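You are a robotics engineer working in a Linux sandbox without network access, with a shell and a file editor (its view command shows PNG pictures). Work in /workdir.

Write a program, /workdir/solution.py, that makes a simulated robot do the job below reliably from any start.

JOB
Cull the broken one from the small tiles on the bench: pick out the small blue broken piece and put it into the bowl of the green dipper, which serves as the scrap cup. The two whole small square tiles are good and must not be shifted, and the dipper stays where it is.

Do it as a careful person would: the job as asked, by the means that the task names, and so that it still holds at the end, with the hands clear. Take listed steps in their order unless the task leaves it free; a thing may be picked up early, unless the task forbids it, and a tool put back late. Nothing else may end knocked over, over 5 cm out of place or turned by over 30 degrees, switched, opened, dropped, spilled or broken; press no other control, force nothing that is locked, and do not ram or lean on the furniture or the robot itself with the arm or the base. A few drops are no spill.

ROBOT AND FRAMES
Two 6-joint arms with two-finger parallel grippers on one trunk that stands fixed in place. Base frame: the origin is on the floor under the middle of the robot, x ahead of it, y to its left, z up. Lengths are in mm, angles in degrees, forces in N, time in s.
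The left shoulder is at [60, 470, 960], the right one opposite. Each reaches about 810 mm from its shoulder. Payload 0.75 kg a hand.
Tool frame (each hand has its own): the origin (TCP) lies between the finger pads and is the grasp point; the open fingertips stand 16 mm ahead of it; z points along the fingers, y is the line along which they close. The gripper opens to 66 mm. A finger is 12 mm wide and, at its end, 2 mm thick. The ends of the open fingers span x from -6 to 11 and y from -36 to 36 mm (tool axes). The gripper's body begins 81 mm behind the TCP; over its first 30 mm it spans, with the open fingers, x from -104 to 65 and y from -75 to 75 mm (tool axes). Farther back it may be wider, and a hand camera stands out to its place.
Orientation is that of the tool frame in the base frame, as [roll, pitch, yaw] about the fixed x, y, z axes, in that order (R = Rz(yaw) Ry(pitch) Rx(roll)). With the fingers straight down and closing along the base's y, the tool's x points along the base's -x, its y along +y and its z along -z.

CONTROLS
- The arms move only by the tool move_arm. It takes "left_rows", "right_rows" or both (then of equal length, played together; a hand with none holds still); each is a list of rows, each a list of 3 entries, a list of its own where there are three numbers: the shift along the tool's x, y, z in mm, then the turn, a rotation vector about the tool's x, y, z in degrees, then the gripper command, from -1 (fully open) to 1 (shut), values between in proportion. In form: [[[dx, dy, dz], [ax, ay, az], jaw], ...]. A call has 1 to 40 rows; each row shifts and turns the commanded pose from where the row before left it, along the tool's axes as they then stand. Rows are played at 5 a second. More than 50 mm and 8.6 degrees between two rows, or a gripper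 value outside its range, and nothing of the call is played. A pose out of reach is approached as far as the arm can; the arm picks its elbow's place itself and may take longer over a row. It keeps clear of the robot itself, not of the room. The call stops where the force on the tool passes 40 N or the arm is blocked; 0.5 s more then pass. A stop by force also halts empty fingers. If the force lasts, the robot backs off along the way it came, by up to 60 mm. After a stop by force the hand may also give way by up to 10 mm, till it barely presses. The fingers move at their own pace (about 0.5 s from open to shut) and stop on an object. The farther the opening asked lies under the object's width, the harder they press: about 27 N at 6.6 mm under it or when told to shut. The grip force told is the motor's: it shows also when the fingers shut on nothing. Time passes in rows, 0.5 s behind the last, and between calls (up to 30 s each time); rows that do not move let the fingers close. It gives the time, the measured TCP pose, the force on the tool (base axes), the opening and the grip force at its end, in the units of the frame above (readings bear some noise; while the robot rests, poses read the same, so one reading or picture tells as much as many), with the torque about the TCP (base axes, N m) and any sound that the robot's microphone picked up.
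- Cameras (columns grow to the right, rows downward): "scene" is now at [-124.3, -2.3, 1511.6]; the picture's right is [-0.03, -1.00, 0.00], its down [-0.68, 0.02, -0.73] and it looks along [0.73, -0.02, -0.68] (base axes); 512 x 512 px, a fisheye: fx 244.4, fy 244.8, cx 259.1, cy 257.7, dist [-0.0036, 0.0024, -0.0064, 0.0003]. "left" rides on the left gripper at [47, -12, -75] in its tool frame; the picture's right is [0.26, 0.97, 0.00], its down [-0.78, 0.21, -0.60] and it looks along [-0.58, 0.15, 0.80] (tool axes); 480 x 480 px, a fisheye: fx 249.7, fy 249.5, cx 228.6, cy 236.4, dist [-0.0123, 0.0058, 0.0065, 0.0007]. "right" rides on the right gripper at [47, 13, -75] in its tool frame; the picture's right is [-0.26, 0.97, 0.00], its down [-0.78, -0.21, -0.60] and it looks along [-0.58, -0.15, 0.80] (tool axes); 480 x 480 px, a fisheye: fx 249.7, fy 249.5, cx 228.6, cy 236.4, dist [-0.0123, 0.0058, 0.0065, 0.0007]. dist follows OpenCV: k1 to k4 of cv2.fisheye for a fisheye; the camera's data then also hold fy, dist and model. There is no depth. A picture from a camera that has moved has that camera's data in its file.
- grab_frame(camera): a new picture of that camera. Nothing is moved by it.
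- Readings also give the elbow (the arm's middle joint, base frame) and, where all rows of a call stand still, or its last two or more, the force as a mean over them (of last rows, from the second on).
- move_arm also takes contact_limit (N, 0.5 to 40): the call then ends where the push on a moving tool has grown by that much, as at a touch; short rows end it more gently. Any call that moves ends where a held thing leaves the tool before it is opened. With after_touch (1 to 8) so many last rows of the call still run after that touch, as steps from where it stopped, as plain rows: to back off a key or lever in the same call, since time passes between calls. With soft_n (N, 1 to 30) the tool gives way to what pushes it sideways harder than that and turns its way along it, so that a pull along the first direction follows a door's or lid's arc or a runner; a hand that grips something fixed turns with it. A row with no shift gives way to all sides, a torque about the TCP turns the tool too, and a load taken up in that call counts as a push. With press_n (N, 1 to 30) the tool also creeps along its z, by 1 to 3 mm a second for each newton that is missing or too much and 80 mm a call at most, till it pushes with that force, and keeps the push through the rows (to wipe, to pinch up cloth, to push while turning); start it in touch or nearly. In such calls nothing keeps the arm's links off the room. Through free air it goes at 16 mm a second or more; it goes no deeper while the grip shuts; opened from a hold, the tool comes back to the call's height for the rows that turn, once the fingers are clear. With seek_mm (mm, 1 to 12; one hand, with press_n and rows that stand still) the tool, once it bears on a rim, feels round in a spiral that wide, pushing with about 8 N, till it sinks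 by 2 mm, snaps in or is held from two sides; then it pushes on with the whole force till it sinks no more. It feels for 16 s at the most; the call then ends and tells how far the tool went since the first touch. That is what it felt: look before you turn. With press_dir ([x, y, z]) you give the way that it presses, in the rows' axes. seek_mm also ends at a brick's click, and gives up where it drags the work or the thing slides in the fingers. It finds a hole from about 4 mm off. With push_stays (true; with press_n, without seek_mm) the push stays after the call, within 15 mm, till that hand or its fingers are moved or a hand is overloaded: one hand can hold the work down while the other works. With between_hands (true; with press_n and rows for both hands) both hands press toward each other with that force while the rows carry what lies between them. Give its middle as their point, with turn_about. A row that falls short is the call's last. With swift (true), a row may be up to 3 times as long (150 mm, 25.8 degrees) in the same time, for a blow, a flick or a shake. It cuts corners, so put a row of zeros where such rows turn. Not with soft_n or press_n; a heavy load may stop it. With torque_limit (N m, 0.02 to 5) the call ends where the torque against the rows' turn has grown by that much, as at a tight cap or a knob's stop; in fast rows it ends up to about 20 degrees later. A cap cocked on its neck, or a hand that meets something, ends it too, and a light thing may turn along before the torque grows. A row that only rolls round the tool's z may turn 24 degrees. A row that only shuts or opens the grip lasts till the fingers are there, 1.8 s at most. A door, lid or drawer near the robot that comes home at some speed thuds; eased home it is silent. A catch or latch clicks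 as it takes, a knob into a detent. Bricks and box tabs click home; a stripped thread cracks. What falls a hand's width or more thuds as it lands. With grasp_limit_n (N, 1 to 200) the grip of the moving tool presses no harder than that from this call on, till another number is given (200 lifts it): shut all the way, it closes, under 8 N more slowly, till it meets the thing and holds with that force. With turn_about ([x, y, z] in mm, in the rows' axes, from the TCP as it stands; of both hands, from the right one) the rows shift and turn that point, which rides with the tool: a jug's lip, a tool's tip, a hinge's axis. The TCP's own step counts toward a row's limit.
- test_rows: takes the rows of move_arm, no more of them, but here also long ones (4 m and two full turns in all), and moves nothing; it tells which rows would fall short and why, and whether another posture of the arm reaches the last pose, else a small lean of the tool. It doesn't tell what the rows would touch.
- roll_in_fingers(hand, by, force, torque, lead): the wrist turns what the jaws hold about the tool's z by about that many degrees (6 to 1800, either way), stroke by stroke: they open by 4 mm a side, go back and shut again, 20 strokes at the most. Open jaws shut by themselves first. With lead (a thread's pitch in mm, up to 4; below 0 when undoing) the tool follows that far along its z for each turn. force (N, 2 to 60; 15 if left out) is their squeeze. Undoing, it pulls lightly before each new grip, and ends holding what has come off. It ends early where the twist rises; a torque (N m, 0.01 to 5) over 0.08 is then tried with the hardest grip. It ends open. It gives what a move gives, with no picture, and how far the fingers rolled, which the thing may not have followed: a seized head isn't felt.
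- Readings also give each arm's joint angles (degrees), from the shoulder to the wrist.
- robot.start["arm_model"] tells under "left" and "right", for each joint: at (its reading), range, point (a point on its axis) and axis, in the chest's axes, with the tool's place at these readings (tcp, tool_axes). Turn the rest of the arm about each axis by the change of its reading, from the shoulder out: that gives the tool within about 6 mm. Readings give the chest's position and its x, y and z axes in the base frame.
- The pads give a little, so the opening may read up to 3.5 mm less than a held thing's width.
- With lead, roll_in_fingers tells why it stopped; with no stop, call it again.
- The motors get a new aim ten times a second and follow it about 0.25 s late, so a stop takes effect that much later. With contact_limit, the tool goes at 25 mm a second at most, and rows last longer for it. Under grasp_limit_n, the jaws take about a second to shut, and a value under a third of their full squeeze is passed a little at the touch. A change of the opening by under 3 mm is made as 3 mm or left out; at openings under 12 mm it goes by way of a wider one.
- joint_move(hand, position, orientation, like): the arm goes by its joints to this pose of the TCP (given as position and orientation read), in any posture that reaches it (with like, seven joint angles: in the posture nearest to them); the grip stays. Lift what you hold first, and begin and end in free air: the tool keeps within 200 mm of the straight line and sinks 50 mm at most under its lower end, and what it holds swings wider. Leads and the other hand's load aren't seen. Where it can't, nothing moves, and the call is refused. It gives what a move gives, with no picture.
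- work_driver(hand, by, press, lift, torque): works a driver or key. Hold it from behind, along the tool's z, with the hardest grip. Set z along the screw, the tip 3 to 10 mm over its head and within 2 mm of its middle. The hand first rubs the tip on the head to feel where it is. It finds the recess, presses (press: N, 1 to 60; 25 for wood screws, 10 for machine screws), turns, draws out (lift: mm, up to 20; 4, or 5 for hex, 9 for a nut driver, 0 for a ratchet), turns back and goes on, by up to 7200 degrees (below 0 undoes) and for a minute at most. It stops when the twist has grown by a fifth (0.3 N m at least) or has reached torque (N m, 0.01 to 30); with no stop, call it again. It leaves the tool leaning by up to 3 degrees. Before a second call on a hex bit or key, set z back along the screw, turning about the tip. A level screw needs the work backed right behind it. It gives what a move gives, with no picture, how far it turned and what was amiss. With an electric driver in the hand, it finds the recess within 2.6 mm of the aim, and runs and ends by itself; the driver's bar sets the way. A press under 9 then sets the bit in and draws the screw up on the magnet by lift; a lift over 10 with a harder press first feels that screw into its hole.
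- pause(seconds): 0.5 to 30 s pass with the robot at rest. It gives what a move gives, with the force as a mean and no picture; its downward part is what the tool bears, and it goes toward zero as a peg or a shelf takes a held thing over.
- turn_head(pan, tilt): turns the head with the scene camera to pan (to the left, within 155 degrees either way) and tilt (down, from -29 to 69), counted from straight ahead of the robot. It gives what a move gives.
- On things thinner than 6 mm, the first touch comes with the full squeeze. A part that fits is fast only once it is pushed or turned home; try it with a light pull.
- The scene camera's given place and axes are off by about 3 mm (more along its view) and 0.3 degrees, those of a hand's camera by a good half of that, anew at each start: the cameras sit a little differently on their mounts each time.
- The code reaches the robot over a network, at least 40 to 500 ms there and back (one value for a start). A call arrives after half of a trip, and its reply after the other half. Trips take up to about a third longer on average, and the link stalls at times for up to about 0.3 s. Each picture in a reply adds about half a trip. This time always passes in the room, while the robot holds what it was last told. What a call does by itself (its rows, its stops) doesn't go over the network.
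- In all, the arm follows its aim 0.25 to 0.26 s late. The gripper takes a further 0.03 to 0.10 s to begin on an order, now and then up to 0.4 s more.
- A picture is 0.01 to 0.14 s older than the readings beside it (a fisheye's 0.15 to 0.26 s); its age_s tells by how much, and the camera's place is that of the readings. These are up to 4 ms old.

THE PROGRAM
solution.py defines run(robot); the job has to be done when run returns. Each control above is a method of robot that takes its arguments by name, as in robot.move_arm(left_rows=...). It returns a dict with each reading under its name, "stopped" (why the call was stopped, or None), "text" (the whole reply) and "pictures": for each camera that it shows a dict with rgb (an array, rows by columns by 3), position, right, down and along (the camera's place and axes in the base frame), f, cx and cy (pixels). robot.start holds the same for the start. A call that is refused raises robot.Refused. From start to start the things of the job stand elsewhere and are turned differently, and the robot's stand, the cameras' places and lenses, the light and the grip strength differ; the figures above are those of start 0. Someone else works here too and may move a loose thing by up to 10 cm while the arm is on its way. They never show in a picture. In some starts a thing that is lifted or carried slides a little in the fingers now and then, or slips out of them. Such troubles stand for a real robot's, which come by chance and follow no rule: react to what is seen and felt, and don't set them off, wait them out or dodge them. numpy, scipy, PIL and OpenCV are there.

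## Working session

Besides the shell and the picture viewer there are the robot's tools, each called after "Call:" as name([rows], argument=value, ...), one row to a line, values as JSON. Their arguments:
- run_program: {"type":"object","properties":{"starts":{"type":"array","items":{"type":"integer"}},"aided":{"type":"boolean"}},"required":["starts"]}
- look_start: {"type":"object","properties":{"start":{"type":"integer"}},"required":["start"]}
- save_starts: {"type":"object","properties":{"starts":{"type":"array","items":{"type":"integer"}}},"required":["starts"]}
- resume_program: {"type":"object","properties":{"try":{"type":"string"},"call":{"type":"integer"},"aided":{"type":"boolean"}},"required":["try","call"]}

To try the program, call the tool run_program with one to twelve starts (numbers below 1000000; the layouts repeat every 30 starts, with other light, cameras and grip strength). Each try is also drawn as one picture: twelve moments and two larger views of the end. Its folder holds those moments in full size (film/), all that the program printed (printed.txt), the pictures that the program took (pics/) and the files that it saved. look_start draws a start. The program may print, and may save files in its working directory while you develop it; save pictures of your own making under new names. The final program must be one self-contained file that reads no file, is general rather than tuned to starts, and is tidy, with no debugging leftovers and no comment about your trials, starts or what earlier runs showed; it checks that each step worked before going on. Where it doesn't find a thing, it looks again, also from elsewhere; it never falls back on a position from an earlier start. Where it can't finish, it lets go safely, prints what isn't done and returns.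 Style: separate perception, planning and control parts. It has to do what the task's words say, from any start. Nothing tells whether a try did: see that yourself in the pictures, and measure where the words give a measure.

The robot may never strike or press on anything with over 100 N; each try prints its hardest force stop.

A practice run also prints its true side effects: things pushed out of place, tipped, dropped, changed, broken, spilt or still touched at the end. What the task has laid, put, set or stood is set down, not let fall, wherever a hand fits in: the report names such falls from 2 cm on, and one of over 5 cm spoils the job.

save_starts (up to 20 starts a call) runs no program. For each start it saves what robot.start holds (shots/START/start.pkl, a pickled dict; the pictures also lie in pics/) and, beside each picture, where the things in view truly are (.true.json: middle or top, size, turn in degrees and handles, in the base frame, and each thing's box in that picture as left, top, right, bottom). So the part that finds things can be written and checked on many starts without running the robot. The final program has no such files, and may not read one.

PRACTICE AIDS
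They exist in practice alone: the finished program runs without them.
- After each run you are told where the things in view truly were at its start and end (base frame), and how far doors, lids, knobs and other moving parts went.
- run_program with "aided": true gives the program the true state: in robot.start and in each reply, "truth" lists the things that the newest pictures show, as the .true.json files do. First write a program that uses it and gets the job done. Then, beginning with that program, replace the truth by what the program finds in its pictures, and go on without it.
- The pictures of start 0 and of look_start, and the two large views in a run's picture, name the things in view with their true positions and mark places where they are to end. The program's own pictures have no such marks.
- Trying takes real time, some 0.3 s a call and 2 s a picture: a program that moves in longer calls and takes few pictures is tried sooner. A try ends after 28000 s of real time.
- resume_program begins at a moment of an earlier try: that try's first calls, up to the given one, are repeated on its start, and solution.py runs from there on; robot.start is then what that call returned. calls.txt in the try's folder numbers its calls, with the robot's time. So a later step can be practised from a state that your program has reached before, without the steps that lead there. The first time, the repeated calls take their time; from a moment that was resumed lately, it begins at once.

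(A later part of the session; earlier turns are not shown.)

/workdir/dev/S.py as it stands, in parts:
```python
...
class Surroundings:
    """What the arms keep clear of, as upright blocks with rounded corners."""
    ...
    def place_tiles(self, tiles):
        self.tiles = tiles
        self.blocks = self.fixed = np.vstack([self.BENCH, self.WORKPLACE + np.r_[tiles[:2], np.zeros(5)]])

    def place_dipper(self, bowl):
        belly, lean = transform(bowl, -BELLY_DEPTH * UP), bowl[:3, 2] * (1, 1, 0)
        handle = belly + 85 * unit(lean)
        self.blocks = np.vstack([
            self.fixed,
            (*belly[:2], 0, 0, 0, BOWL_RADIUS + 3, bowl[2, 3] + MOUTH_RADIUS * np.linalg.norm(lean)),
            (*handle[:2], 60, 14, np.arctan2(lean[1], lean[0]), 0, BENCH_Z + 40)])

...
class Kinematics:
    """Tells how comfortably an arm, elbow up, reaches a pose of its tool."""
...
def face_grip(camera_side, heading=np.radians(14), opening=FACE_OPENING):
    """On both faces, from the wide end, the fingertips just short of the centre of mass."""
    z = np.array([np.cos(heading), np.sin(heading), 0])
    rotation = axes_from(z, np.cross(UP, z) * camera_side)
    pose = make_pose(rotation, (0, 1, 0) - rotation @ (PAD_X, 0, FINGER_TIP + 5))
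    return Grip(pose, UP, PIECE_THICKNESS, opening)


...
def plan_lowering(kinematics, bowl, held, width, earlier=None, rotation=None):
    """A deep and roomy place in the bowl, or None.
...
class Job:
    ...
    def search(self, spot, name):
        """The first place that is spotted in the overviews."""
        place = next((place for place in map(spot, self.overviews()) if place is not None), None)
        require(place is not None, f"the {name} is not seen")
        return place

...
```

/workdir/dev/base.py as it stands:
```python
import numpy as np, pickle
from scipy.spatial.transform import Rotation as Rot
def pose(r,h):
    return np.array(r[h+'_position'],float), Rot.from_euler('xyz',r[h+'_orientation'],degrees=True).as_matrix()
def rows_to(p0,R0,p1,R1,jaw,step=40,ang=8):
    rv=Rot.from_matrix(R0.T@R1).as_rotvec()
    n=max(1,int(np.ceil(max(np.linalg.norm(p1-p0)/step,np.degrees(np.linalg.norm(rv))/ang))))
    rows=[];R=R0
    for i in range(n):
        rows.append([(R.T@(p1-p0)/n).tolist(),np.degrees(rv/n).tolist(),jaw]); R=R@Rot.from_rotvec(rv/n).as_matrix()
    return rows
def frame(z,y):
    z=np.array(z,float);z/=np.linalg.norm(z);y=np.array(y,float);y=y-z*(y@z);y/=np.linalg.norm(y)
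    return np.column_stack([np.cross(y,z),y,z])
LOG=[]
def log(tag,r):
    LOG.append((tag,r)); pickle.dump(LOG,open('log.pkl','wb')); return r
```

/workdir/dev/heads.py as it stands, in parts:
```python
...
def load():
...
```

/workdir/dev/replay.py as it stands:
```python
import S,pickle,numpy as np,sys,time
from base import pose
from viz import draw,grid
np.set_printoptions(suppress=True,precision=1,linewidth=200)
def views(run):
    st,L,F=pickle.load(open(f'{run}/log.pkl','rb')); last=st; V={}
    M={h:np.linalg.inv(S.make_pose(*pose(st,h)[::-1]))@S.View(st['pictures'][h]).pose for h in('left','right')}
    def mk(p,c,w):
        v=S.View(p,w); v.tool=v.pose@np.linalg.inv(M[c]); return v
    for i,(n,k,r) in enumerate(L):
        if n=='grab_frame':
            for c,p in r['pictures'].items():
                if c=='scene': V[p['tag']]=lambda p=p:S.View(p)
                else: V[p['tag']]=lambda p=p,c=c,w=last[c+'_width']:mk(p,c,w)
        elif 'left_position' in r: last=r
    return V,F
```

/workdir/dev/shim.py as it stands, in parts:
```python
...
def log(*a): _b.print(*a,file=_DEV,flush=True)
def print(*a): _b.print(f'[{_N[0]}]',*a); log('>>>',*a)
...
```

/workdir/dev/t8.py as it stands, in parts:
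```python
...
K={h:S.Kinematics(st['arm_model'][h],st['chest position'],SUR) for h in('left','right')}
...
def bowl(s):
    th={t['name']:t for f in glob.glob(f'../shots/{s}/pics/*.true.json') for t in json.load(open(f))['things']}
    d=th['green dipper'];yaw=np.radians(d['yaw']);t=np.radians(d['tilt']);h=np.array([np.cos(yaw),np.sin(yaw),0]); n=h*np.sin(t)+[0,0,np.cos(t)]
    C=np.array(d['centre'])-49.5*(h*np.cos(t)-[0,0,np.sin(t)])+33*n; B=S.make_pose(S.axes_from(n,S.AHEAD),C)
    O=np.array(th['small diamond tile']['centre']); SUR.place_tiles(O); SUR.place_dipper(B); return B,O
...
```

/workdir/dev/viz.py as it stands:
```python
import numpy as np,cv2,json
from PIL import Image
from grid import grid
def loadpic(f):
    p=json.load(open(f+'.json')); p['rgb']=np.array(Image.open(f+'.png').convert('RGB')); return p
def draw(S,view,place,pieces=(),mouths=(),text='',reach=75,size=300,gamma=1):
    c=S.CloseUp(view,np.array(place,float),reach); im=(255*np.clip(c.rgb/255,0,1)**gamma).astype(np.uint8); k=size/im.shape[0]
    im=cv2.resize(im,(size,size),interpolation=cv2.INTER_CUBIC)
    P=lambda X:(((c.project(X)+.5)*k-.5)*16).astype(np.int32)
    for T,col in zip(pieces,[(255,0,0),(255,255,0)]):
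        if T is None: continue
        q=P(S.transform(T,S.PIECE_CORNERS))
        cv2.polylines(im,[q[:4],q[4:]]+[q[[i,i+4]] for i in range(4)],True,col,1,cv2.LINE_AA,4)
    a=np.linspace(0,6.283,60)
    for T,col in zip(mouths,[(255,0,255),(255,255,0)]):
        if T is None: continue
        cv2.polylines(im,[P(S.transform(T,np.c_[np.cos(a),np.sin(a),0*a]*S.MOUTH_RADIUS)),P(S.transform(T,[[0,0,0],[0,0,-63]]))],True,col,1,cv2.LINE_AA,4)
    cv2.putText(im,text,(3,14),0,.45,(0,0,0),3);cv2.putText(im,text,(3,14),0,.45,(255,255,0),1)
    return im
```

```bash
cd /workdir/dev; cat > t61.py <<'E'
# takings at each survey
from replay import *
import glob,re
S.log=lambda *a:None
np.set_printoptions(precision=0)
for run in sorted(sum([glob.glob('../runs/'+g) for g in sys.argv[2:]],[])):
    st,L,F=pickle.load(open(f'{run}/log.pkl','rb'))
    SUR=S.Surroundings(); K={h:S.Kinematics(st['arm_model'][h],st['chest position'],SUR) for h in('left','right')}
    SUR.place_tiles(np.array([float(x) for x in re.search(r'spot_tiles \[(.*?)\]',open(run+'/dev.txt').read()).group(1).split()]))
    k=0
    for name,tag,g0,a,T,q in F:
        if name=='find_bowl' and q>0 and a[0]==25:
            k+=1
            if k>int(sys.argv[1]): break
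            SUR.place_dipper(T); n=T[:3,2]
            o=''
            for h in K:
                for cs in(-1,1):
                    l=S.plan_lowering(K[h],T,np.linalg.inv(S.face_grip(cs).pose),18)
                    o+=' | %s '%h[0]+('none' if l is None else 'c%4.0f d%3.0f r%3.0f'%(l.cost,l.depth,l.room))
            print(run[8:],int(run.split('start')[1])%30,tag,SUR.tiles[:2],T[:3,3],'tilt %.0f to %.0f'%(np.degrees(np.arccos(n[2])),np.degrees(np.arctan2(n[1],n[0]))),o,flush=True)
E
python3 t61.py 5 023_start314;  python3 t61.py 1 '*start74' '*start224'; python3 -c "
from t8 import *
B,O=bowl(14); n=B[:3,2]; print(B[:3,3],O,np.degrees(np.arccos(n[2])),np.degrees(np.arctan2(n[1],n[0])))"
```

```text
023_start314 14 10l [ 506. -180.] [490.  51. 917.] tilt 24 to -29  | l c -49 d  6 r  9 | l c -54 d 22 r  6 | r c -43 d  0 r 10 | r c -49 d 10 r  9
023_start314 14 59r [ 506. -180.] [493.  44. 926.] tilt 27 to -42  | l c -45 d  8 r  7 | l c -45 d  8 r  7 | r c -50 d 14 r 10 | r c -53 d 13 r  9
023_start314 14 96r [ 506. -180.] [492.  45. 928.] tilt 27 to -42  | l c -46 d  8 r  7 | l c -46 d  8 r  7 | r c -49 d 14 r  9 | r c -52 d 13 r  9
023_start314 14 130l [ 506. -180.] [491.  51. 916.] tilt 24 to -29  | l c -49 d  5 r  9 | l c -54 d 22 r  6 | r c -43 d  3 r  9 | r c -49 d 10 r  9
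023_start314 14 138l [ 506. -180.] [488.  47. 921.] tilt 24 to -29  | l c -49 d  5 r  9 | l c -54 d 22 r  6 | r c -44 d  3 r  9 | r c -50 d 13 r  8
013_start74 14 10l [ 504. -178.] [494.  49. 916.] tilt 24 to -29  | l c -49 d  5 r  9 | l c -53 d 22 r  6 | r c -42 d -0 r 10 | r c -48 d 10 r  9
019_start224 14 10l [ 494. -178.] [490.  52. 918.] tilt 24 to -29  | l c -49 d  5 r  9 | l c -54 d 22 r  6 | r c -43 d  1 r 10 | r c -48 d 10 r  9
[496.  38. 920.] [ 500. -180.  874.] 21.00000000014928 -44.99999999999999
```

```bash
cd /workdir/dev; python3 t8.py
```

```text
0 [ 55. 181.] -95 | c -46 d  3 r  9 lean 25 roll  -72 view 44 along   5 [ 6. 37.] | c -52 d 17 r  7 lean 23 roll -160 view  9 along   2 [ 9. 29.] V 16 -10.0 t5.3
1 [ 11. 233.] -113 | c -70 d 24 r 11 lean 15 roll  -18 view 47 along   3 [13. 47.] | c -69 d 25 r 10 lean 12 roll  -73 view 31 along   1 [ 0. 39.] V 12 -10.0 t4.4
2 [ -8. 199.] 81 | c -71 d 24 r 11 lean 22 roll    3 view 43 along  -3 [13. 25.] | c -71 d 25 r 10 lean 22 roll    7 view 42 along  -6 [10. 16.] V 16 -11.0 t3.7
3 [-11. 168.] 34 | c -55 d 18 r  9 lean 27 roll   15 view 58 along   4 [17. 29.] | c -56 d 17 r  9 lean 23 roll  148 view  5 along   1 [11. 63.] V 16 -10.0 t4.3
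4 [-19. 191.] 68 | c -74 d 25 r 12 lean 16 roll    4 view 31 along  -6 [10. 26.] | c -76 d 27 r 11 lean 12 roll    5 view 33 along  -2 [11. 33.] V 12 -11.0 t2.5
5 [-13. 172.] 172 | c -72 d 25 r 11 lean 22 roll   65 view 39 along  -6 [11. 89.] | c -73 d 25 r 11 lean 23 roll   17 view 30 along  -7 [10. 87.] V 16 -12.0 t2.9
6 [ 43. 206.] -107 | c -68 d 23 r 10 lean 17 roll  -33 view 48 along   4 [12. 41.] | c -65 d 23 r 11 lean 17 roll  143 view 19 along   4 [10. 43.] V 12 -10.0 t3.3
7 [ 27. 211.] -125 | c -66 d 22 r 10 lean 19 roll   -7 view 51 along   2 [16. 28.] | c -65 d 22 r 10 lean 15 roll  -78 view 31 along   1 [ 1. 19.] V 18 16.0 t3.3
8 [ 15. 234.] -62 | c -59 d 15 r  9 lean  9 roll   83 view 40 along   5 [ 7. 19.] | c -58 d 13 r  9 lean  9 roll  -92 view 34 along   5 [ 8. 12.] V 12 -10.0 t3.4
9 [-22. 200.] 63 | c -74 d 25 r 12 lean 16 roll    3 view 38 along  -3 [12. 26.] | c -74 d 26 r 11 lean 14 roll    6 view 38 along  -3 [12. 25.] V 12 -10.0 t3.1
10 [ -3. 214.] -52 | c -58 d 14 r  9 lean  9 roll   85 view 41 along   5 [ 8. 46.] | c -57 d 19 r  8 lean 13 roll -145 view  5 along   3 [10. 23.] V 12 -10.0 t3.0
11 [ 36. 172.] 95 | c -71 d 23 r 11 lean 23 roll    0 view 40 along  -4 [10.  0.] | c -71 d 25 r 10 lean 22 roll    0 view 40 along  -4 [ 7. -0.] V 16 -11.0 t1.8
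12 [ 13. 189.] 116 | c -74 d 26 r 12 lean 17 roll  -72 view 32 along  -6 [ 9. 20.] | c -75 d 26 r 12 lean 18 roll    2 view 32 along  -6 [ 7. 28.] V 16 -12.0 t2.1
13 [ 26. 214.] -136 | c -63 d 21 r 10 lean 24 roll   -4 view 53 along   2 [16. 31.] | c -62 d 20 r 10 lean 21 roll -145 view  4 along  -1 [ 9. 16.] V 20 -11.0 t3.6
14 [ -4. 218.] -45 | c -49 d  5 r  9 lean 17 roll   84 view 40 along   7 [ 8. 43.] | c -53 d 21 r  6 lean 19 roll -159 view  8 along   5 [5. 3.] V 18 16.0 t4.4
15 [-26. 190.] 76 | c -72 d 24 r 11 lean 21 roll    3 view 40 along  -4 [12. 18.] | c -73 d 26 r 10 lean 21 roll    6 view 39 along  -6 [10. 11.] V 16 -11.0 t4.3
16 [ 52. 237.] -100 | c -59 d 18 r 10 lean 22 roll  -26 view 55 along   5 [17. 38.] | c -61 d 19 r 10 lean 17 roll -159 view  1 along  -0 [ 1. 20.] V 18 16.0 t4.4
17 [ 29. 203.] 105 | c -74 d 25 r 12 lean 19 roll    3 view 33 along  -7 [ 8. 11.] | c -75 d 26 r 11 lean 17 roll    2 view 34 along  -5 [ 8. 10.] V 16 -12.0 t3.4
18 [ -3. 153.] 110 | c -74 d 24 r 12 lean 20 roll    2 view 33 along  -8 [ 7. 47.] | c -75 d 26 r 11 lean 19 roll    2 view 33 along  -6 [ 7. 44.] V 16 -11.0 t3.8
19 [  4. 243.] -65 | c -71 d 25 r 10 lean  5 roll   80 view 39 along   3 [ 6. 33.] | c -71 d 25 r 10 lean  3 roll  -94 view 31 along   3 [ 7. 28.] V 7 -10.0 t5.2
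20 [-21. 188.] -74 | c -59 d 15 r  9 lean 11 roll   87 view 40 along   5 [ 5. 74.] | c -59 d 15 r  9 lean 10 roll  -87 view 36 along   5 [ 6. 66.] V 12 -10.0 t3.4
21 [-26. 152.] 84 | c -73 d 24 r 12 lean 20 roll    4 view 35 along  -7 [ 9. 26.] | c -75 d 27 r 11 lean 18 roll    4 view 36 along  -5 [ 9. 25.] V 16 -12.0 t2.7
22 [ -6. 183.] -44 | c -49 d  5 r  9 lean 16 roll   80 view 38 along   6 [ 9. 75.] | c -55 d 20 r  7 lean 17 roll -159 view  6 along   4 [ 8. 32.] V 16 -12.0 t5.1
23 [-17. 242.] -4 | c -57 d 15 r  8 lean 17 roll   59 view 50 along   7 [10. 12.] | c -59 d 19 r  8 lean 13 roll  150 view  5 along   3 [10. 48.] V 12 -10.0 t4.4
24 [ 10. 182.] 59 | c -69 d 23 r 11 lean 20 roll    4 view 46 along   0 [14. 22.] | c -68 d 22 r 10 lean 22 roll    8 view 45 along  -4 [14. 10.] V 16 -12.0 t2.6
25 [  5. 144.] -177 | c -66 d 22 r 10 lean 33 roll   -0 view 44 along  -6 [10. 96.] | c -65 d 21 r 10 lean 34 roll    0 view 44 along  -7 [10. 97.] V 20 -14.0 t2.5
26 [-17. 267.] -90 | c -73 d 25 r 11 lean  8 roll  -29 view 43 along   2 [12. 40.] | c -73 d 26 r 11 lean  5 roll  -73 view 30 along   2 [ 6. 33.] V 10 -9.0 t3.2
27 [  3. 184.] -79 | c -42 d  4 r  8 lean 25 roll   90 view 45 along   6 [ 3. 55.] | c -47 d 20 r  5 lean 22 roll -160 view 11 along   6 [ 6. 25.] V 16 -10.0 t3.7
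28 [ 28. 186.] -132 | c -55 d 16 r 10 lean 30 roll   -1 view 57 along   2 [20. 67.] | c -56 d 16 r 10 lean 27 roll -148 view  4 along  -0 [15. 43.] V 23 12.0 t3.3
29 [ -8. 200.] 54 | c -74 d 26 r 12 lean 14 roll    4 view 34 along  -4 [11. 19.] | c -75 d 26 r 11 lean 12 roll    6 view 35 along  -2 [12. 22.] V 12 -11.0 t2.6
```

```bash
cd /workdir/dev; ls; wc -l p0_head.py p1_perc.py p2_plan.py p3_ctrl.py; cat build.sh; cat p0_head.py
```

```text
S.py
base.py
build.sh
cam.py
ev.py
ev_A.pkl
ev_B.pkl
ev_C.pkl
ev_D.pkl
evs.py
feas.py
fric.py
grid.py
heads.pkl
heads.py
inject.py
old_p1.py
old_p2.py
old_p3.py
p0_head.py
p1_perc.bak15
p1_perc.bak19
p1_perc.py
p2_plan.bak13
p2_plan.bak15
p2_plan.bak19
p2_plan.py
p3_ctrl.bak13
p3_ctrl.bak15
p3_ctrl.bak19
p3_ctrl.py
refit.pkl
replay.py
shim.py
t1.py
t10.py
t11.py
t12.py
t13.py
t14.py
t15.py
t16.py
t17.py
t18.py
t19.py
t2.py
t20.py
t21.py
t22.py
t23.py
t24.py
t25.py
t26.py
t27.py
t28.py
t29.py
t3.py
t30.py
t31.py
t32.py
t33.py
t34.py
t35.py
t36.py
t37.py
t38.py
t39.py
t4.py
t40.py
t41.py
t42.py
t43.py
t44.py
t45.py
t46.py
t47.py
t48.py
t49.py
t5.py
t50.py
t51.py
t52.py
t53.py
t54.py
t55.py
t56.py
t57.py
t58.py
t59.py
t6.py
t60.py
t61.py
t7.py
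t8.py
t9.py
viz.py
  119 p0_head.py
  492 p1_perc.py
  493 p2_plan.py
  465 p3_ctrl.py
 1569 total
cd /workdir/dev; cat p0_head.py p1_perc.py p2_plan.py p3_ctrl.py > S.py
if [ "$1" = final ]; then grep -v '# DEV$' S.py > ../solution.py; else cat S.py shim.py > ../solution.py; fi
if [ "$1" = inject ]; then sed "s/@MODES@/$2/" inject.py >> ../solution.py; fi
python3 -c "import ast;ast.parse(open('../solution.py').read())"
"""Cull the blue broken tile piece into the bowl of the green dipper.

The bowl's mouth is hardly wider than the piece, so a hand that holds the piece by
its edges cannot reach in. One hand therefore lifts it by its edges, the other takes
it over by its faces and lowers it end first to the bottom of the bowl.

Lengths are in mm. A pose is a 4 x 4 matrix, in the base frame unless named otherwise.
"""
import itertools
from dataclasses import dataclass, replace

import cv2
import numpy as np
from scipy.optimize import least_squares, minimize
from scipy.spatial.transform import Rotation

# ----------------------------------------------------------------------------------
# Shapes and geometry
# ----------------------------------------------------------------------------------

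AHEAD, LEFT, UP = np.eye(3)
BENCH_Z = 850.0
TILES_Z = BENCH_Z + 32  # the top of the two stacked tiles
TILE_WIDTH = 100.0

# The piece is a prism. Its frame: the origin is the centre of mass, x runs along the
# long side to the sharp corner, y across to the blunt corner, z through the faces.
PIECE_OUTLINE = np.array([(-30.6, -17.6), (34.7, -17.6), (12.0, 26.0), (-23.0, 15.8)])
PIECE_THICKNESS = 18.0
PIECE_CORNERS = np.array([(x, y, side * PIECE_THICKNESS / 2)
                          for side in (-1, 1) for x, y in PIECE_OUTLINE])
PIECE_SIDES = np.roll(PIECE_OUTLINE, -1, 0) - PIECE_OUTLINE
PIECE_NORMALS = np.array([(0, 0, -1), (0, 0, 1)]
                         + [np.array([dy, -dx, 0]) / np.hypot(dx, dy) for dx, dy in PIECE_SIDES])
PIECE_FACE_DISTANCES = (PIECE_CORNERS @ PIECE_NORMALS.T).max(0)
# Each edge: its two corners and its two faces.
PIECE_EDGES = np.array([edge for i in range(4) for edge in (
    (i, (i + 1) % 4, 0, 2 + i), (4 + i, 4 + (i + 1) % 4, 1, 2 + i), (i, 4 + i, 2 + i, 2 + (i - 1) % 4))])

# The bowl's frame: the origin is the middle of the mouth, z points out of it.
MOUTH_RADIUS = 38.0
CIRCLE = np.array([(np.cos(a), np.sin(a), 0) for a in np.arange(72) * np.pi / 36])
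RIM = MOUTH_RADIUS * CIRCLE
BOWL_RADIUS = 46.0
BOWL_INSIDE = np.array([(38, 0), (42, -14), (44, -30), (43, -44), (38, -55), (32, -60),
                        (24, -63), (0, -63)], float)
BELLY_DEPTH = 32.0
MOUTH_Z = BENCH_Z + 70

FULL_OPENING = 66.0
FINGER_TIP = 16.0
PAD_X = 3.0
CAMERA = np.array([47.0, 0.0, -75.0])


def finger_section(back):
    """A finger's half width and thickness, this far behind its tip."""
    return 6 + 0.22 * back, np.minimum(2 + 0.38 * back, 22)


def unit(v):
    v = np.asarray(v, float)
    return v / (np.linalg.norm(v, axis=-1, keepdims=True) + 1e-12)


def make_pose(rotation=np.eye(3), position=(0, 0, 0)):
    pose = np.eye(4)
    pose[:3, :3], pose[:3, 3] = rotation, position
    return pose


def axes_from(z, x):
    """The rotation with this z axis whose x axis is as near to x as can be."""
    z = unit(z)
    y = unit(np.cross(z, x))
    return np.column_stack([np.cross(y, z), y, z])


def turn(vector):
    return Rotation.from_rotvec(vector).as_matrix()


def turn_between(a, b):
    """The rotation vector, in base axes, that takes pose a's axes to pose b's."""
    return Rotation.from_matrix(b[:3, :3] @ a[:3, :3].T).as_rotvec()


def degrees_between(a, b):
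    return np.degrees(np.linalg.norm(turn_between(a, b)))


def turn_onto(a, b):
    """The smallest rotation vector that takes direction a to direction b."""
    return unit(np.cross(a, b)) * angle_between(a, b)


def nudged(pose, shift=(0, 0, 0), rotation=(0, 0, 0)):
    """The pose shifted, and turned about its own origin, along the base axes."""
    return make_pose(turn(rotation) @ pose[:3, :3], pose[:3, 3] + shift)


def transform(pose, points):
    return np.asarray(points, float) @ pose[:3, :3].T + pose[:3, 3]


def angle_between(a, b):
    return np.arccos(np.clip(unit(a) @ unit(b), -1, 1))


def distance(a, b):
    return np.linalg.norm(a[:3, 3] - b[:3, 3])


def levelled(piece):
    """The pose of a resting piece, without the slight tilt that comes of the camera's error."""
    down = piece[:3, :3] @ PIECE_NORMALS[(PIECE_NORMALS @ piece[2, :3]).argmin()]
    return nudged(piece, rotation=turn_onto(down, -UP)) if angle_between(down, -UP) < 0.22 else piece
```

```bash
cd /workdir/dev; cat p2_plan.py
```

```text
# ----------------------------------------------------------------------------------
# Planning
# ----------------------------------------------------------------------------------

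LOOKING_Z = 975.0
HANDOVER_Z = 995.0
TRAVEL_Z = 1020.0
FACE_OPENING = 52.0
NARROW_OPENING = 34.0
RELEASE_PLAY = 7.0
TIP_CLEARANCE = 6.0
FLOOR_GAP = 6.0
BODY_ROOM = 21.0
FOREARM_ROOM = 62.0
ROOM_IN_RESERVE = 18.0
LEAST_SPARE = 9.0  # of the arm's reach
EASY_SPARE = 26.0  # with less, the joints' friction reads as a large force on the tool
DETOUR_COST = 120.0  # of a grip from which the piece has to be laid down and taken again

# Where the fingers can span the lying piece: the middle, the heading of the gap between them, the width.
SHORT_SPAN = (10.0, 4.2, 0), 0.0, 43.6  # from the long side to the blunt corner
LONG_SPAN = (-2.8, 7.7, 0), 1.7, 50.0  # from end to end

# The hand behind its fingers, in the tool frame: knuckles, rail, camera and the box opposite.
HAND_BODY = np.array([(0, y, -45) for y in (-58, 58)]
                     + list(itertools.product((-20, 20), (-76, -38, 0, 38, 76), (-73, -105)))
                     + list(itertools.product((65,), (-20, 20), (-70, -100)))
                     + list(itertools.product((-104, -65), (-22, 22), (-85, -130))), float)


class Surroundings:
    """What the arms keep clear of, as upright blocks with rounded corners."""

    # Each block: x, y, half length, half width, heading, corner radius, top.
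    BENCH = np.array([(0, 0, 2000, 2000, 0, 0, BENCH_Z)])
    # Measured from the middle of the stacked tiles.
    WORKPLACE = np.array([
        (0, 0, 50, 50, 0, 0, TILES_Z),                       # the tiles
        (288, -5, 164, 328, 0, 0, 974),                      # the upturned tray
        (250, -40, 0, 0, 0, 170, 998),                       # the lid on it
        (110, -67, 125, 13, 1.13, 0, 1015),                  # the stick on the lid
        (330, 100, 160, 400, 0, 0, 1050),                    # the things farther back
        (33, 577, 0, 0, 0, 210, 997),                        # the basin
        (-25, 404, 55, 5, -0.17, 12, 1068),                  # its handle
        (-62, 430, 0, 0, 0, 16, 1091)])                      # the ladle in it

    def __init__(self):
        self.tiles = None
        self.blocks = self.fixed = self.BENCH

    def place_tiles(self, tiles):
        self.tiles = tiles
        self.blocks = self.fixed = np.vstack([self.BENCH, self.WORKPLACE + np.r_[tiles[:2], np.zeros(5)]])

    def place_dipper(self, bowl):
        belly, lean = transform(bowl, -BELLY_DEPTH * UP), bowl[:3, 2] * (1, 1, 0)
        handle = belly + 85 * unit(lean)
        self.blocks = np.vstack([
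            self.fixed,
            (*belly[:2], 0, 0, 0, BOWL_RADIUS + 3, bowl[2, 3] + MOUTH_RADIUS * np.linalg.norm(lean)),
            (*handle[:2], 60, 14, np.arctan2(lean[1], lean[0]), 0, BENCH_Z + 40)])

    def clearance(self, points, first_block=0):
        """How far each point is from the nearest block."""
        x, y, length, width, heading, radius, top = self.blocks[first_block:].T
        local = ((points[:, :1] - x) + 1j * (points[:, 1:2] - y)) * np.exp(-1j * heading)
        beside = self._outside(np.abs(local.real) - length, np.abs(local.imag) - width) - radius
        return self._outside(beside, points[:, 2:] - top).min(1)

    @staticmethod
    def _outside(a, b):
        return np.hypot(np.maximum(a, 0), np.maximum(b, 0)) + np.minimum(np.maximum(a, b), 0)


class Kinematics:
    """Tells how comfortably an arm, elbow up, reaches a pose of its tool."""

    def __init__(self, model, chest, surroundings):
        shoulder, elbow, wrist = np.array(model["point"])[[1, 3, 5]]
        self.surroundings = surroundings
        self.shoulder = shoulder + chest
        self.side = np.sign(shoulder[1])
        self.upper = np.linalg.norm(elbow - shoulder)
        self.fore = np.linalg.norm(wrist - elbow)
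        self.hand = np.linalg.norm(model["tcp"] - wrist)

    def _links(self, tool):
        """From shoulder to wrist, the elbow's axis, and the forearm's direction."""
        to_wrist = tool[:3, 3] - self.hand * tool[:3, 2] - self.shoulder
        span, across = np.linalg.norm(to_wrist), unit(np.cross(UP, to_wrist))
        cosine = min((span ** 2 + self.fore ** 2 - self.upper ** 2) / (2 * span * self.fore), 1)
        forearm = (cosine * to_wrist + np.sqrt(1 - cosine ** 2) * np.cross(across, to_wrist)) / span
        return to_wrist, across, forearm

    def posture(self, tool):
        """Reach to spare in mm, and the wrist's twist, bend and roll in degrees."""
        to_wrist, across, forearm = self._links(tool)
        hinge = unit(np.cross(forearm, tool[:3, 2]))
        twist = np.arctan2(np.cross(across, hinge) @ forearm, across @ hinge)
        roll = np.arctan2(np.cross(hinge, tool[:3, 1]) @ tool[:3, 2], hinge @ tool[:3, 1])
        bend = angle_between(forearm, tool[:3, 2])
        return (self.upper + self.fore - np.linalg.norm(to_wrist), *np.degrees([twist, bend, roll]))

    def elevation(self, tool):
        """The upper arm's angle above the level."""
        to_wrist, across, forearm = self._links(tool)
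        upper = to_wrist - self.fore * forearm
        return np.arctan2(upper[2], upper @ np.cross(across, UP))

    def swung(self, tool, angle):
        """Where the tool gets to if the shoulder alone raises the arm by this angle."""
        return make_pose(turn(-angle * self._links(tool)[1]), self.shoulder) @ nudged(tool, -self.shoulder)

    def shoulder_torque(self, tool, force, moment):
        """The torque in N m with which this load on the tool would raise the arm."""
        return -(np.cross(tool[:3, 3] - self.shoulder, force) / 1000 + moment) @ self._links(tool)[1]

    def room(self, tool):
        """How much more room than they need the hand's body and the forearm have."""
        to_wrist, _, forearm = self._links(tool)
        along = self.shoulder + to_wrist - np.linspace(0, self.fore, 16)[:, None] * forearm
        return (self.surroundings.clearance(transform(tool, HAND_BODY)).min() - BODY_ROOM,
                self.surroundings.clearance(along).min() - FOREARM_ROOM)

    def passes(self, poses):
        """Whether the arm gets through these poses, if need be with less room than it likes."""
        return all(min(self.room(pose)) > -ROOM_IN_RESERVE for pose in poses)

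    def margins(self, tool, spare_wanted):
        """How far the pose is from each of the arm's limits and from the things around."""
        spare, twist, bend, roll = self.posture(tool)
        return np.r_[spare - spare_wanted, 75 - abs(twist), bend - 22, 118 - bend, 160 - abs(roll),
                     self.room(tool)]

    def strain(self, tool, spare_wanted=25):
        """Zero for a pose well within reach and clear of things, growing with what it lacks."""
        return np.maximum(-self.margins(tool, spare_wanted), 0).sum()

    def awkwardness(self, tool):
        """By how many degrees the wrist leaves the range where it can follow any small correction."""
        _, twist, bend, roll = self.posture(tool)
        return np.maximum([abs(twist) - 50, 42 - bend, abs(roll) - 135], 0)

    def within_reach(self, tool, spare=EASY_SPARE):
        """The pose, drawn towards the shoulder if the arm would have less reach to spare."""
        to_wrist = self._links(tool)[0]
        excess = np.linalg.norm(to_wrist) - (self.upper + self.fore - spare)
        return nudged(tool, -unit(to_wrist) * max(excess, 0))

    def turning_points(self, start, goal):
        """Poses on the way that keep the wrist from rolling through its end stop."""
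        first, last = self.posture(start)[3], self.posture(goal)[3]
        if abs(last - first) < 120:
            return []
        z = unit(start[:3, 2] + goal[:3, 2])
        middle = make_pose(axes_from(z, start[:3, 0]), (start[:3, 3] + goal[:3, 3]) / 2)
        roll = np.radians((first + last) / 2 - self.posture(middle)[3])
        return [nudged(middle, rotation=z * roll)]

    def path(self, start, goals, pace):
        """Poses at most pace mm apart that lead through the goals, easing off at each."""
        poses = []
        for goal in goals:
            shift, swing = (goal - start)[:3, 3], turn_between(start, goal)
            count = max(distance(start, goal) / pace, degrees_between(start, goal) / 8)
            share = np.linspace(0, 1, int(np.ceil(1.25 * count)) + 2)[1:]
            share -= 0.25 * np.sin(2 * np.pi * share) / (2 * np.pi)
            spare = np.clip(min(self.posture(start)[0], self.posture(goal)[0]), LEAST_SPARE, EASY_SPARE)
            poses += [self.within_reach(nudged(start, shift * s, swing * s), spare) for s in share]
            start = poses[-1]
        return poses

    def outward(self, place):
        """The level direction from the shoulder to a place."""
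        return unit((place - self.shoulder) * (1, 1, 0))

    def leaning(self, place, lean, roll):
        """Tool axes that lean away from the shoulder; unrolled, the camera is on the near side."""
        outward = self.outward(place)
        return axes_from(outward * np.sin(lean) - UP * np.cos(lean), -outward) @ turn(UP * roll)

    def parking_pose(self):
        return make_pose(axes_from(-UP, -AHEAD), (280, 270 * self.side, 1140))


@dataclass
class Grip:
    """How the fingers take the piece, in the piece's frame."""
    pose: np.ndarray  # of the tool
    closing: np.ndarray  # the direction along which they close
    width: float  # of the piece between them
    opening: float  # before they close

    @property
    def by_faces(self):
        return self.closing[2] != 0

    def seated(self, held):
        """The piece's pose in the tool frame once the pads have squared and centred it."""
        closing = held[:3, :3] @ self.closing
        held = nudged(held, rotation=turn_onto(closing, LEFT * np.sign(closing[1])))
        across = transform(held, PIECE_CORNERS)[:, 1]
        return nudged(held, -LEFT * (across.min() + across.max()) / 2)


def backed_off(tool, gap):
    return nudged(tool, -gap * tool[:3, 2])


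def raised_to(tool, z):
    return nudged(tool, UP * max(z - tool[2, 3], 0))


def finger_points(opening):
    """Points along the edges of both fingers, in the tool frame."""
    back = np.arange(0, 72, 3.0)
    half_width, thickness = finger_section(back)
    return np.vstack([np.column_stack([PAD_X + edge * half_width,
                                       side * (opening / 2 + outer * thickness),
                                       FINGER_TIP - back])
                      for side in (-1, 1) for edge in (-1, 1) for outer in (0, 1)])


def edge_grip(face, camera_side, lean, slant, span=SHORT_SPAN):
    """On two edges of the piece that lies with this face up, the fingertips just short of the other."""
    middle, heading, width = span
    z = np.array([-np.sin(lean), 0, -face * np.cos(lean)])
    axes = turn(UP * heading)
    rotation = axes @ turn(AHEAD * face * slant) @ axes_from(z, AHEAD * camera_side)
    # A slanted hand also steps to the side that its body leans to, as far as the opening lets it.
    middle = middle - axes[:, 1] * np.sign(slant) * ((FULL_OPENING - width) / 2 - TIP_CLEARANCE)
    pose = make_pose(rotation, middle - rotation @ (PAD_X, 0, FINGER_TIP - 6))
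    lowest = (transform(pose, finger_points(FULL_OPENING))[:, 2] * face).min()
    pose = nudged(pose, UP * face * (TIP_CLEARANCE - PIECE_THICKNESS / 2 - lowest))
    return Grip(pose, axes[:, 1], width, FULL_OPENING)


def face_grip(camera_side, heading=np.radians(14), opening=FACE_OPENING):
    """On both faces, from the wide end, the fingertips just short of the centre of mass."""
    z = np.array([np.cos(heading), np.sin(heading), 0])
    rotation = axes_from(z, np.cross(UP, z) * camera_side)
    pose = make_pose(rotation, (0, 1, 0) - rotation @ (PAD_X, 0, FINGER_TIP + 5))
    return Grip(pose, UP, PIECE_THICKNESS, opening)


def cheapest(options):
    """The best of options that each begin with their cost."""
    return min(options, key=lambda option: option[0])


def plan_route(kinematics, start, goal, held):
    """Poses that lead up, across and down, just high enough to pass over everything, or None."""
    tips = finger_points(FULL_OPENING)[::24]
    if held is not None:
        tips = np.vstack([tips, transform(held, PIECE_CORNERS)])
    options = []
    for z in np.arange(TRAVEL_Z, 1200, 25):
        first, last = (kinematics.within_reach(raised_to(end, z)) for end in (start, goal))
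        stops = [first, *kinematics.turning_points(first, last), last]
        room = min(min(*kinematics.room(pose), kinematics.surroundings.clearance(transform(pose, tips)).min() - 25)
                   for pose in kinematics.path(stops[0], stops[1:], 25))
        options.append((0.05 * z - min(room, 10), stops + [goal]))
        if room > 10:
            break
    route = cheapest(options)[1]
    return route if kinematics.passes(kinematics.path(route[0], route[1:], 25)) else None


def plan_viewpoint(kinematics, place, look=0):
    """The cost of a tool pose from which the hand's camera looks down on a place, and the pose.

    Each further look prefers another side for the camera.
    """
    sides = (LEFT * kinematics.side, -AHEAD, -LEFT * kinematics.side)
    options = []
    for lean, side, rise in itertools.product(np.radians(np.arange(15, 56, 5)), range(3), (0, 25, 50, 75)):
        z = kinematics.leaning(place, lean, 0)[:, 2]
        tool = make_pose(axes_from(z, sides[side]), place + z * (LOOKING_Z + rise - place[2]) / z[2])
        options.append((kinematics.strain(tool) + 10 * lean + 0.2 * rise + 12 * (side != look % 3), tool))
    return cheapest(options)


def plan_overviews(kinematics):
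    """Tool poses from which the hand's camera sees much of the bench."""
    rotation = axes_from(0.35 * AHEAD - UP, LEFT * kinematics.side)
    return [make_pose(rotation, (470, y * kinematics.side, 1130)) for y in (130, 0)]


def plan_bowl_views(kinematics, bowl):
    """The cost of two tool poses side by side that see into the bowl past the fingers, and the poses."""
    sights = 210 * unit([(-0.12, across * kinematics.side, 1) for across in (0.45, -0.33)])
    options = []
    for lean, roll in itertools.product(np.radians(np.arange(0, 51, 10)), np.radians(np.arange(-150, 151, 30))):
        rotation = kinematics.leaning(bowl[:3, 3], lean, roll)
        tools = [make_pose(rotation, bowl[:3, 3] - rotation @ (sight + CAMERA)) for sight in sights]
        slant = angle_between(-rotation @ sights.sum(0), bowl[:3, 2])
        low = max(990 - min(tool[2, 3] for tool in tools), 0)
        options.append((sum(map(kinematics.strain, tools)) + low + 25 * slant + 4 * abs(roll), tools))
    return cheapest(options)


def leaves_room_for_taker(held, degrees_to_spare=0):
    """Whether a hand that holds the piece so by its edges stays clear of the wide end."""
    return abs(held[1, 0]) < 0.5 and np.degrees(np.arcsin(held[2, 0])) < 3 - degrees_to_spare


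def possible_grips(piece):
    """Each grip from above with its cost: by the edges if the piece lies, by the faces if it stands."""
    if abs(piece[2, 2]) > 0.7:
        spans = (SHORT_SPAN, LONG_SPAN)
        for camera_side, lean, slant, span in itertools.product((-1, 1), range(-45, 46, 5), (-5, 0, 5), spans):
            grip = edge_grip(np.sign(piece[2, 2]), camera_side, *np.radians([lean, slant]), span)
            detour = not leaves_room_for_taker(np.linalg.inv(grip.pose), 15)
            yield abs(lean - 15) + abs(slant) + DETOUR_COST * detour + 40 * (span is LONG_SPAN), grip
    else:
        openings = (FACE_OPENING, NARROW_OPENING)
        for camera_side, heading, opening in itertools.product((-1, 1), range(0, 360, 10), openings):
            grip = face_grip(camera_side, np.radians(heading), opening)
            lean = np.degrees(angle_between((piece @ grip.pose)[:3, 2], -UP))
            if lean < 50:
                yield (lean + FACE_OPENING - opening) / 2 + np.ptp(PIECE_CORNERS @ grip.pose[:3, 0]), grip


def plan_pick(kinematics, piece, failed=()):
    """The cost and the grip for lifting the piece from where it rests, unlike the failed tool poses."""
    piece, options = levelled(piece), []
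    for cost, grip in possible_grips(piece):
        tool = piece @ grip.pose
        strain = kinematics.strain(tool, 35) + kinematics.strain(backed_off(tool, 45), 35)
        fingers = transform(tool, finger_points(grip.opening))
        cramp = max(-kinematics.surroundings.clearance(fingers, 1).min(), 0)
        repeats = sum(distance(tool, each) < 30 and degrees_between(tool, each) < 12 for each in failed)
        roll = abs(kinematics.posture(tool)[3])
        options.append((cost + 3 * strain + 3 * cramp + 30 * repeats + roll / 10, grip))
    return cheapest(options)


def plan_laying_down(kinematics, picker, held, grip):
    """A tool pose that leaves the piece flat on a clear spot, where the picker can take it again."""
    surroundings = kinematics.surroundings
    spots = list(itertools.product(surroundings.tiles[0] + np.arange(-30, 50, 25), range(-270, 131, 20)))
    outline = np.vstack([transform(held, PIECE_CORNERS), finger_points(grip.opening)[::5]])
    # Set down aslant, the piece sinks onto a face when the fingers open.
    if grip.by_faces:
        downs = [(0, (0, side * 0.7, 1)) for side in (-1, 1)]
    else:
        downs = [(abs(tilt), turn(LEFT * np.radians(tilt)) @ held[:3, 2] * np.sign(held[2, 2]))
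                 for tilt in (-22, 0, 22)]
    options = []
    for (cost, down), yaw in itertools.product(downs, np.radians(np.arange(0, 360, 24))):
        rotation = turn(UP * yaw) @ turn(turn_onto(down, -UP))
        piece = make_pose(rotation) @ held
        face = np.sign(piece[2, 2])
        flat = turn(turn_onto(face * piece[:3, 2], UP)) @ piece[:3, :3]
        height = BENCH_Z + 3 - transform(piece, PIECE_CORNERS)[:, 2].min()
        taking = edge_grip(face, 1, np.radians(25), 0).pose
        for x, y in spots:
            tool = make_pose(rotation, (x - piece[0, 3], y - piece[1, 3], height))
            spot = make_pose(flat, (x, y, BENCH_Z + PIECE_THICKNESS / 2))
            cramp = max(15 - surroundings.clearance(transform(tool, outline), 1).min(), 0)
            far = max(25 - picker.posture(spot @ taking)[0], 0)
            options.append((cost + 8 * cramp + 6 * kinematics.strain(tool, 15) + 2 * far, tool, spot))
    options.sort(key=lambda option: option[0])
    return cheapest((cost + plan_pick(picker, spot)[0], tool) for cost, tool, spot in options[:25])[1]


def room_for_fingers(rim, opening):
    """How far each point of the rim (in the tool frame) is from the outside of the fingers."""
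    half_width, thickness = finger_section(np.maximum(FINGER_TIP - rim[:, 2], 0))
    beyond = np.column_stack([np.abs(rim[:, 0] - PAD_X) - half_width,
                              np.abs(rim[:, 1]) - opening / 2 - thickness, rim[:, 2] - FINGER_TIP])
    return np.linalg.norm(np.maximum(beyond, 0), axis=1) + np.minimum(beyond[:, :2].max(1), 0)


def room_for_corners(corners, way):
    """How far each corner (in the bowl's frame) passes inside the rim on its way in."""
    crossing = (corners - corners[:, 2:] * way / way[2])[:, :2]
    slant = unit(crossing) @ way[:2] / way[2]
    return (MOUTH_RADIUS - np.linalg.norm(crossing, axis=1)) / np.hypot(1, slant)


def floor_gap(points):
    """How far each point (in the bowl's frame) is from the floor and the lower wall."""
    section = np.column_stack([np.hypot(points[:, 0], points[:, 1]), points[:, 2]])
    inward = unit(np.diff(BOWL_INSIDE, axis=0))[:, ::-1] * (1, -1)
    gap = ((section[:, None] - BOWL_INSIDE[1:]) * inward).sum(2).min(1)
    return np.maximum(gap, points[:, 2] + 25)


@dataclass
class Lowering:
    """Where the tool lets go, the straight way there, the piece's depth and its room at the rim."""
    tool: np.ndarray
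    way: np.ndarray
    depth: float
    room: float
    cost: float = 0.0
    parameters: np.ndarray = None

    def short_of(self, gap):
        return nudged(self.tool, -gap * self.way)


def plan_lowering(kinematics, bowl, held, width, earlier=None, rotation=None):
    """A deep and roomy place in the bowl, or None.

    With an earlier plan, the new one keeps near it; with a rotation too, the tool
    keeps these axes and the earlier way.
    """
    corners = transform(held, PIECE_CORNERS)
    to_bowl, outward = np.linalg.inv(bowl), kinematics.outward(bowl[:3, 3])
    sideways = unit(np.cross(UP, bowl[:3, 2]))
    belly = transform(bowl, -BELLY_DEPTH * UP)
    free = rotation is None

    # x: the piece's place in the bowl, the room left, the tool's lean and roll, the way's lean.
    def lowering(x):
        if free:
            axes = axes_from(np.array([x[4], x[5], -60]), -outward) @ turn(UP * x[6] / 60)
            way = axes @ unit([x[7], x[8], 60])
        else:
            axes, way = rotation, earlier.way
        tool = make_pose(axes, transform(bowl, x[:3]) - axes @ held[:3, 3])
        return Lowering(tool, way, -bowl[2, :3] @ x[:3], x[3])

    def margins(x):
        plan = lowering(x)
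        inside = to_bowl @ plan.tool
        placed = transform(inside, corners)
        rim = transform(np.linalg.inv(inside), RIM)
        passing = np.vstack([rim + gap * plan.way @ plan.tool[:3, :3] for gap in (0, 25)])
        values = [room_for_fingers(passing, width + RELEASE_PLAY) - plan.room,
                  room_for_corners(placed, plan.way @ bowl[:3, :3]) - plan.room,
                  floor_gap(placed) - FLOOR_GAP]
        if free:
            values += [kinematics.margins(plan.short_of(gap), 22) for gap in (0, 45, 90)]
        return np.concatenate(values)

    def cost(x):
        # The round-bottomed dipper rolls if the piece comes to lie to one side of its handle.
        aside = (transform(bowl, x[:3]) - belly) @ sideways
        value = bowl[2, :3] @ x[:3] - 8 * x[3] + 0.32 * x[3] ** 2 + 0.08 * aside ** 2
        if free:
            value += ((x[4:6] - 12 * outward[:2]) ** 2).sum() / 250 + x[6] ** 2 / 6000 + x[7:] @ x[7:] / 100
            # The camera has to see into the mouth all the way.
            camera = transform(to_bowl @ lowering(x).tool, CAMERA)
            value += 60 * max(angle_between(camera, UP) - 0.7, 0) ** 2
        return value

    starts = [np.r_[0, 0, -20, 2, 25 * outward[:2], roll, 0, 0] for roll in (-150, -80, 0, 80, 150)]
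    bounds = [(-20, 20), (-20, 20), (-45, 10), (1, 13), (-90, 90), (-90, 90), (-180, 180), (-25, 25), (-25, 25)]
    if not free:
        starts, bounds = [(0, 0, -10, 2), (0, 0, -25, 2)], bounds[:4]
    elif earlier is not None:
        starts = [earlier.parameters, np.r_[0, 0, -20, 2, earlier.parameters[4:7], 0, 0]]
        bounds[6] = earlier.parameters[6] + np.array([-30, 30])
    found = [minimize(cost, x, method="SLSQP", bounds=bounds, constraints={"type": "ineq", "fun": margins},
                      options={"maxiter": 50, "ftol": 0.01, "eps": 0.02}).x for x in starts]
    x = min(found, key=lambda x: cost(x) - 20 * min(margins(x).min(), 0))
    return replace(lowering(x), cost=cost(x), parameters=x) if margins(x).min() > -2 else None


def plan_takings(both_kinematics, bowl):
    """For each arm, the face grips that get the piece deep enough into the bowl, each after its cost."""
    plans = [[(plan_lowering(kinematics, bowl, np.linalg.inv(grip.pose), grip.width), grip)
              for grip in (face_grip(-1), face_grip(1))] for kinematics in both_kinematics]
    deepest = max((plan.depth for each in plans for plan, _ in each if plan), default=0)
    return [[(plan.cost, grip) for plan, grip in each if plan and plan.depth >= min(deepest, 10)]
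            for each in plans]


def plan_handover(giver, taker, held, takings):
    """The giving tool's pose and the taking grip: low over the bench and easy for both wrists."""
    along = unit((0, -taker.side, -0.9))
    below = unit(np.cross(along, AHEAD) * -taker.side)
    usual = make_pose(axes_from(below * np.sign(held[2, 2]), along),
                      (giver.surroundings.tiles[0], -20 * taker.side, HANDOVER_Z))
    freedom = Doubt((3, 8, 2), (3, 3, 3), np.eye(3))

    def residuals(x, grip):
        piece = freedom.apply(usual, x)
        giving, taking = piece @ np.linalg.inv(held), piece @ grip.pose
        margins = np.r_[giver.margins(giving, 30), taker.margins(taking, 45),
                        taker.margins(backed_off(taking, 80), 15)] - 10
        return np.r_[x, np.minimum(margins, 0), giver.awkwardness(giving) / 3, taker.awkwardness(taking) / 2]

    options = []
    for cost, grip in takings:
        result = least_squares(residuals, np.zeros(6), args=(grip,), max_nfev=25)
        options.append((cost + result.cost / 5, freedom.apply(usual, result.x) @ np.linalg.inv(held), grip))
    return cheapest(options)[1:]
```

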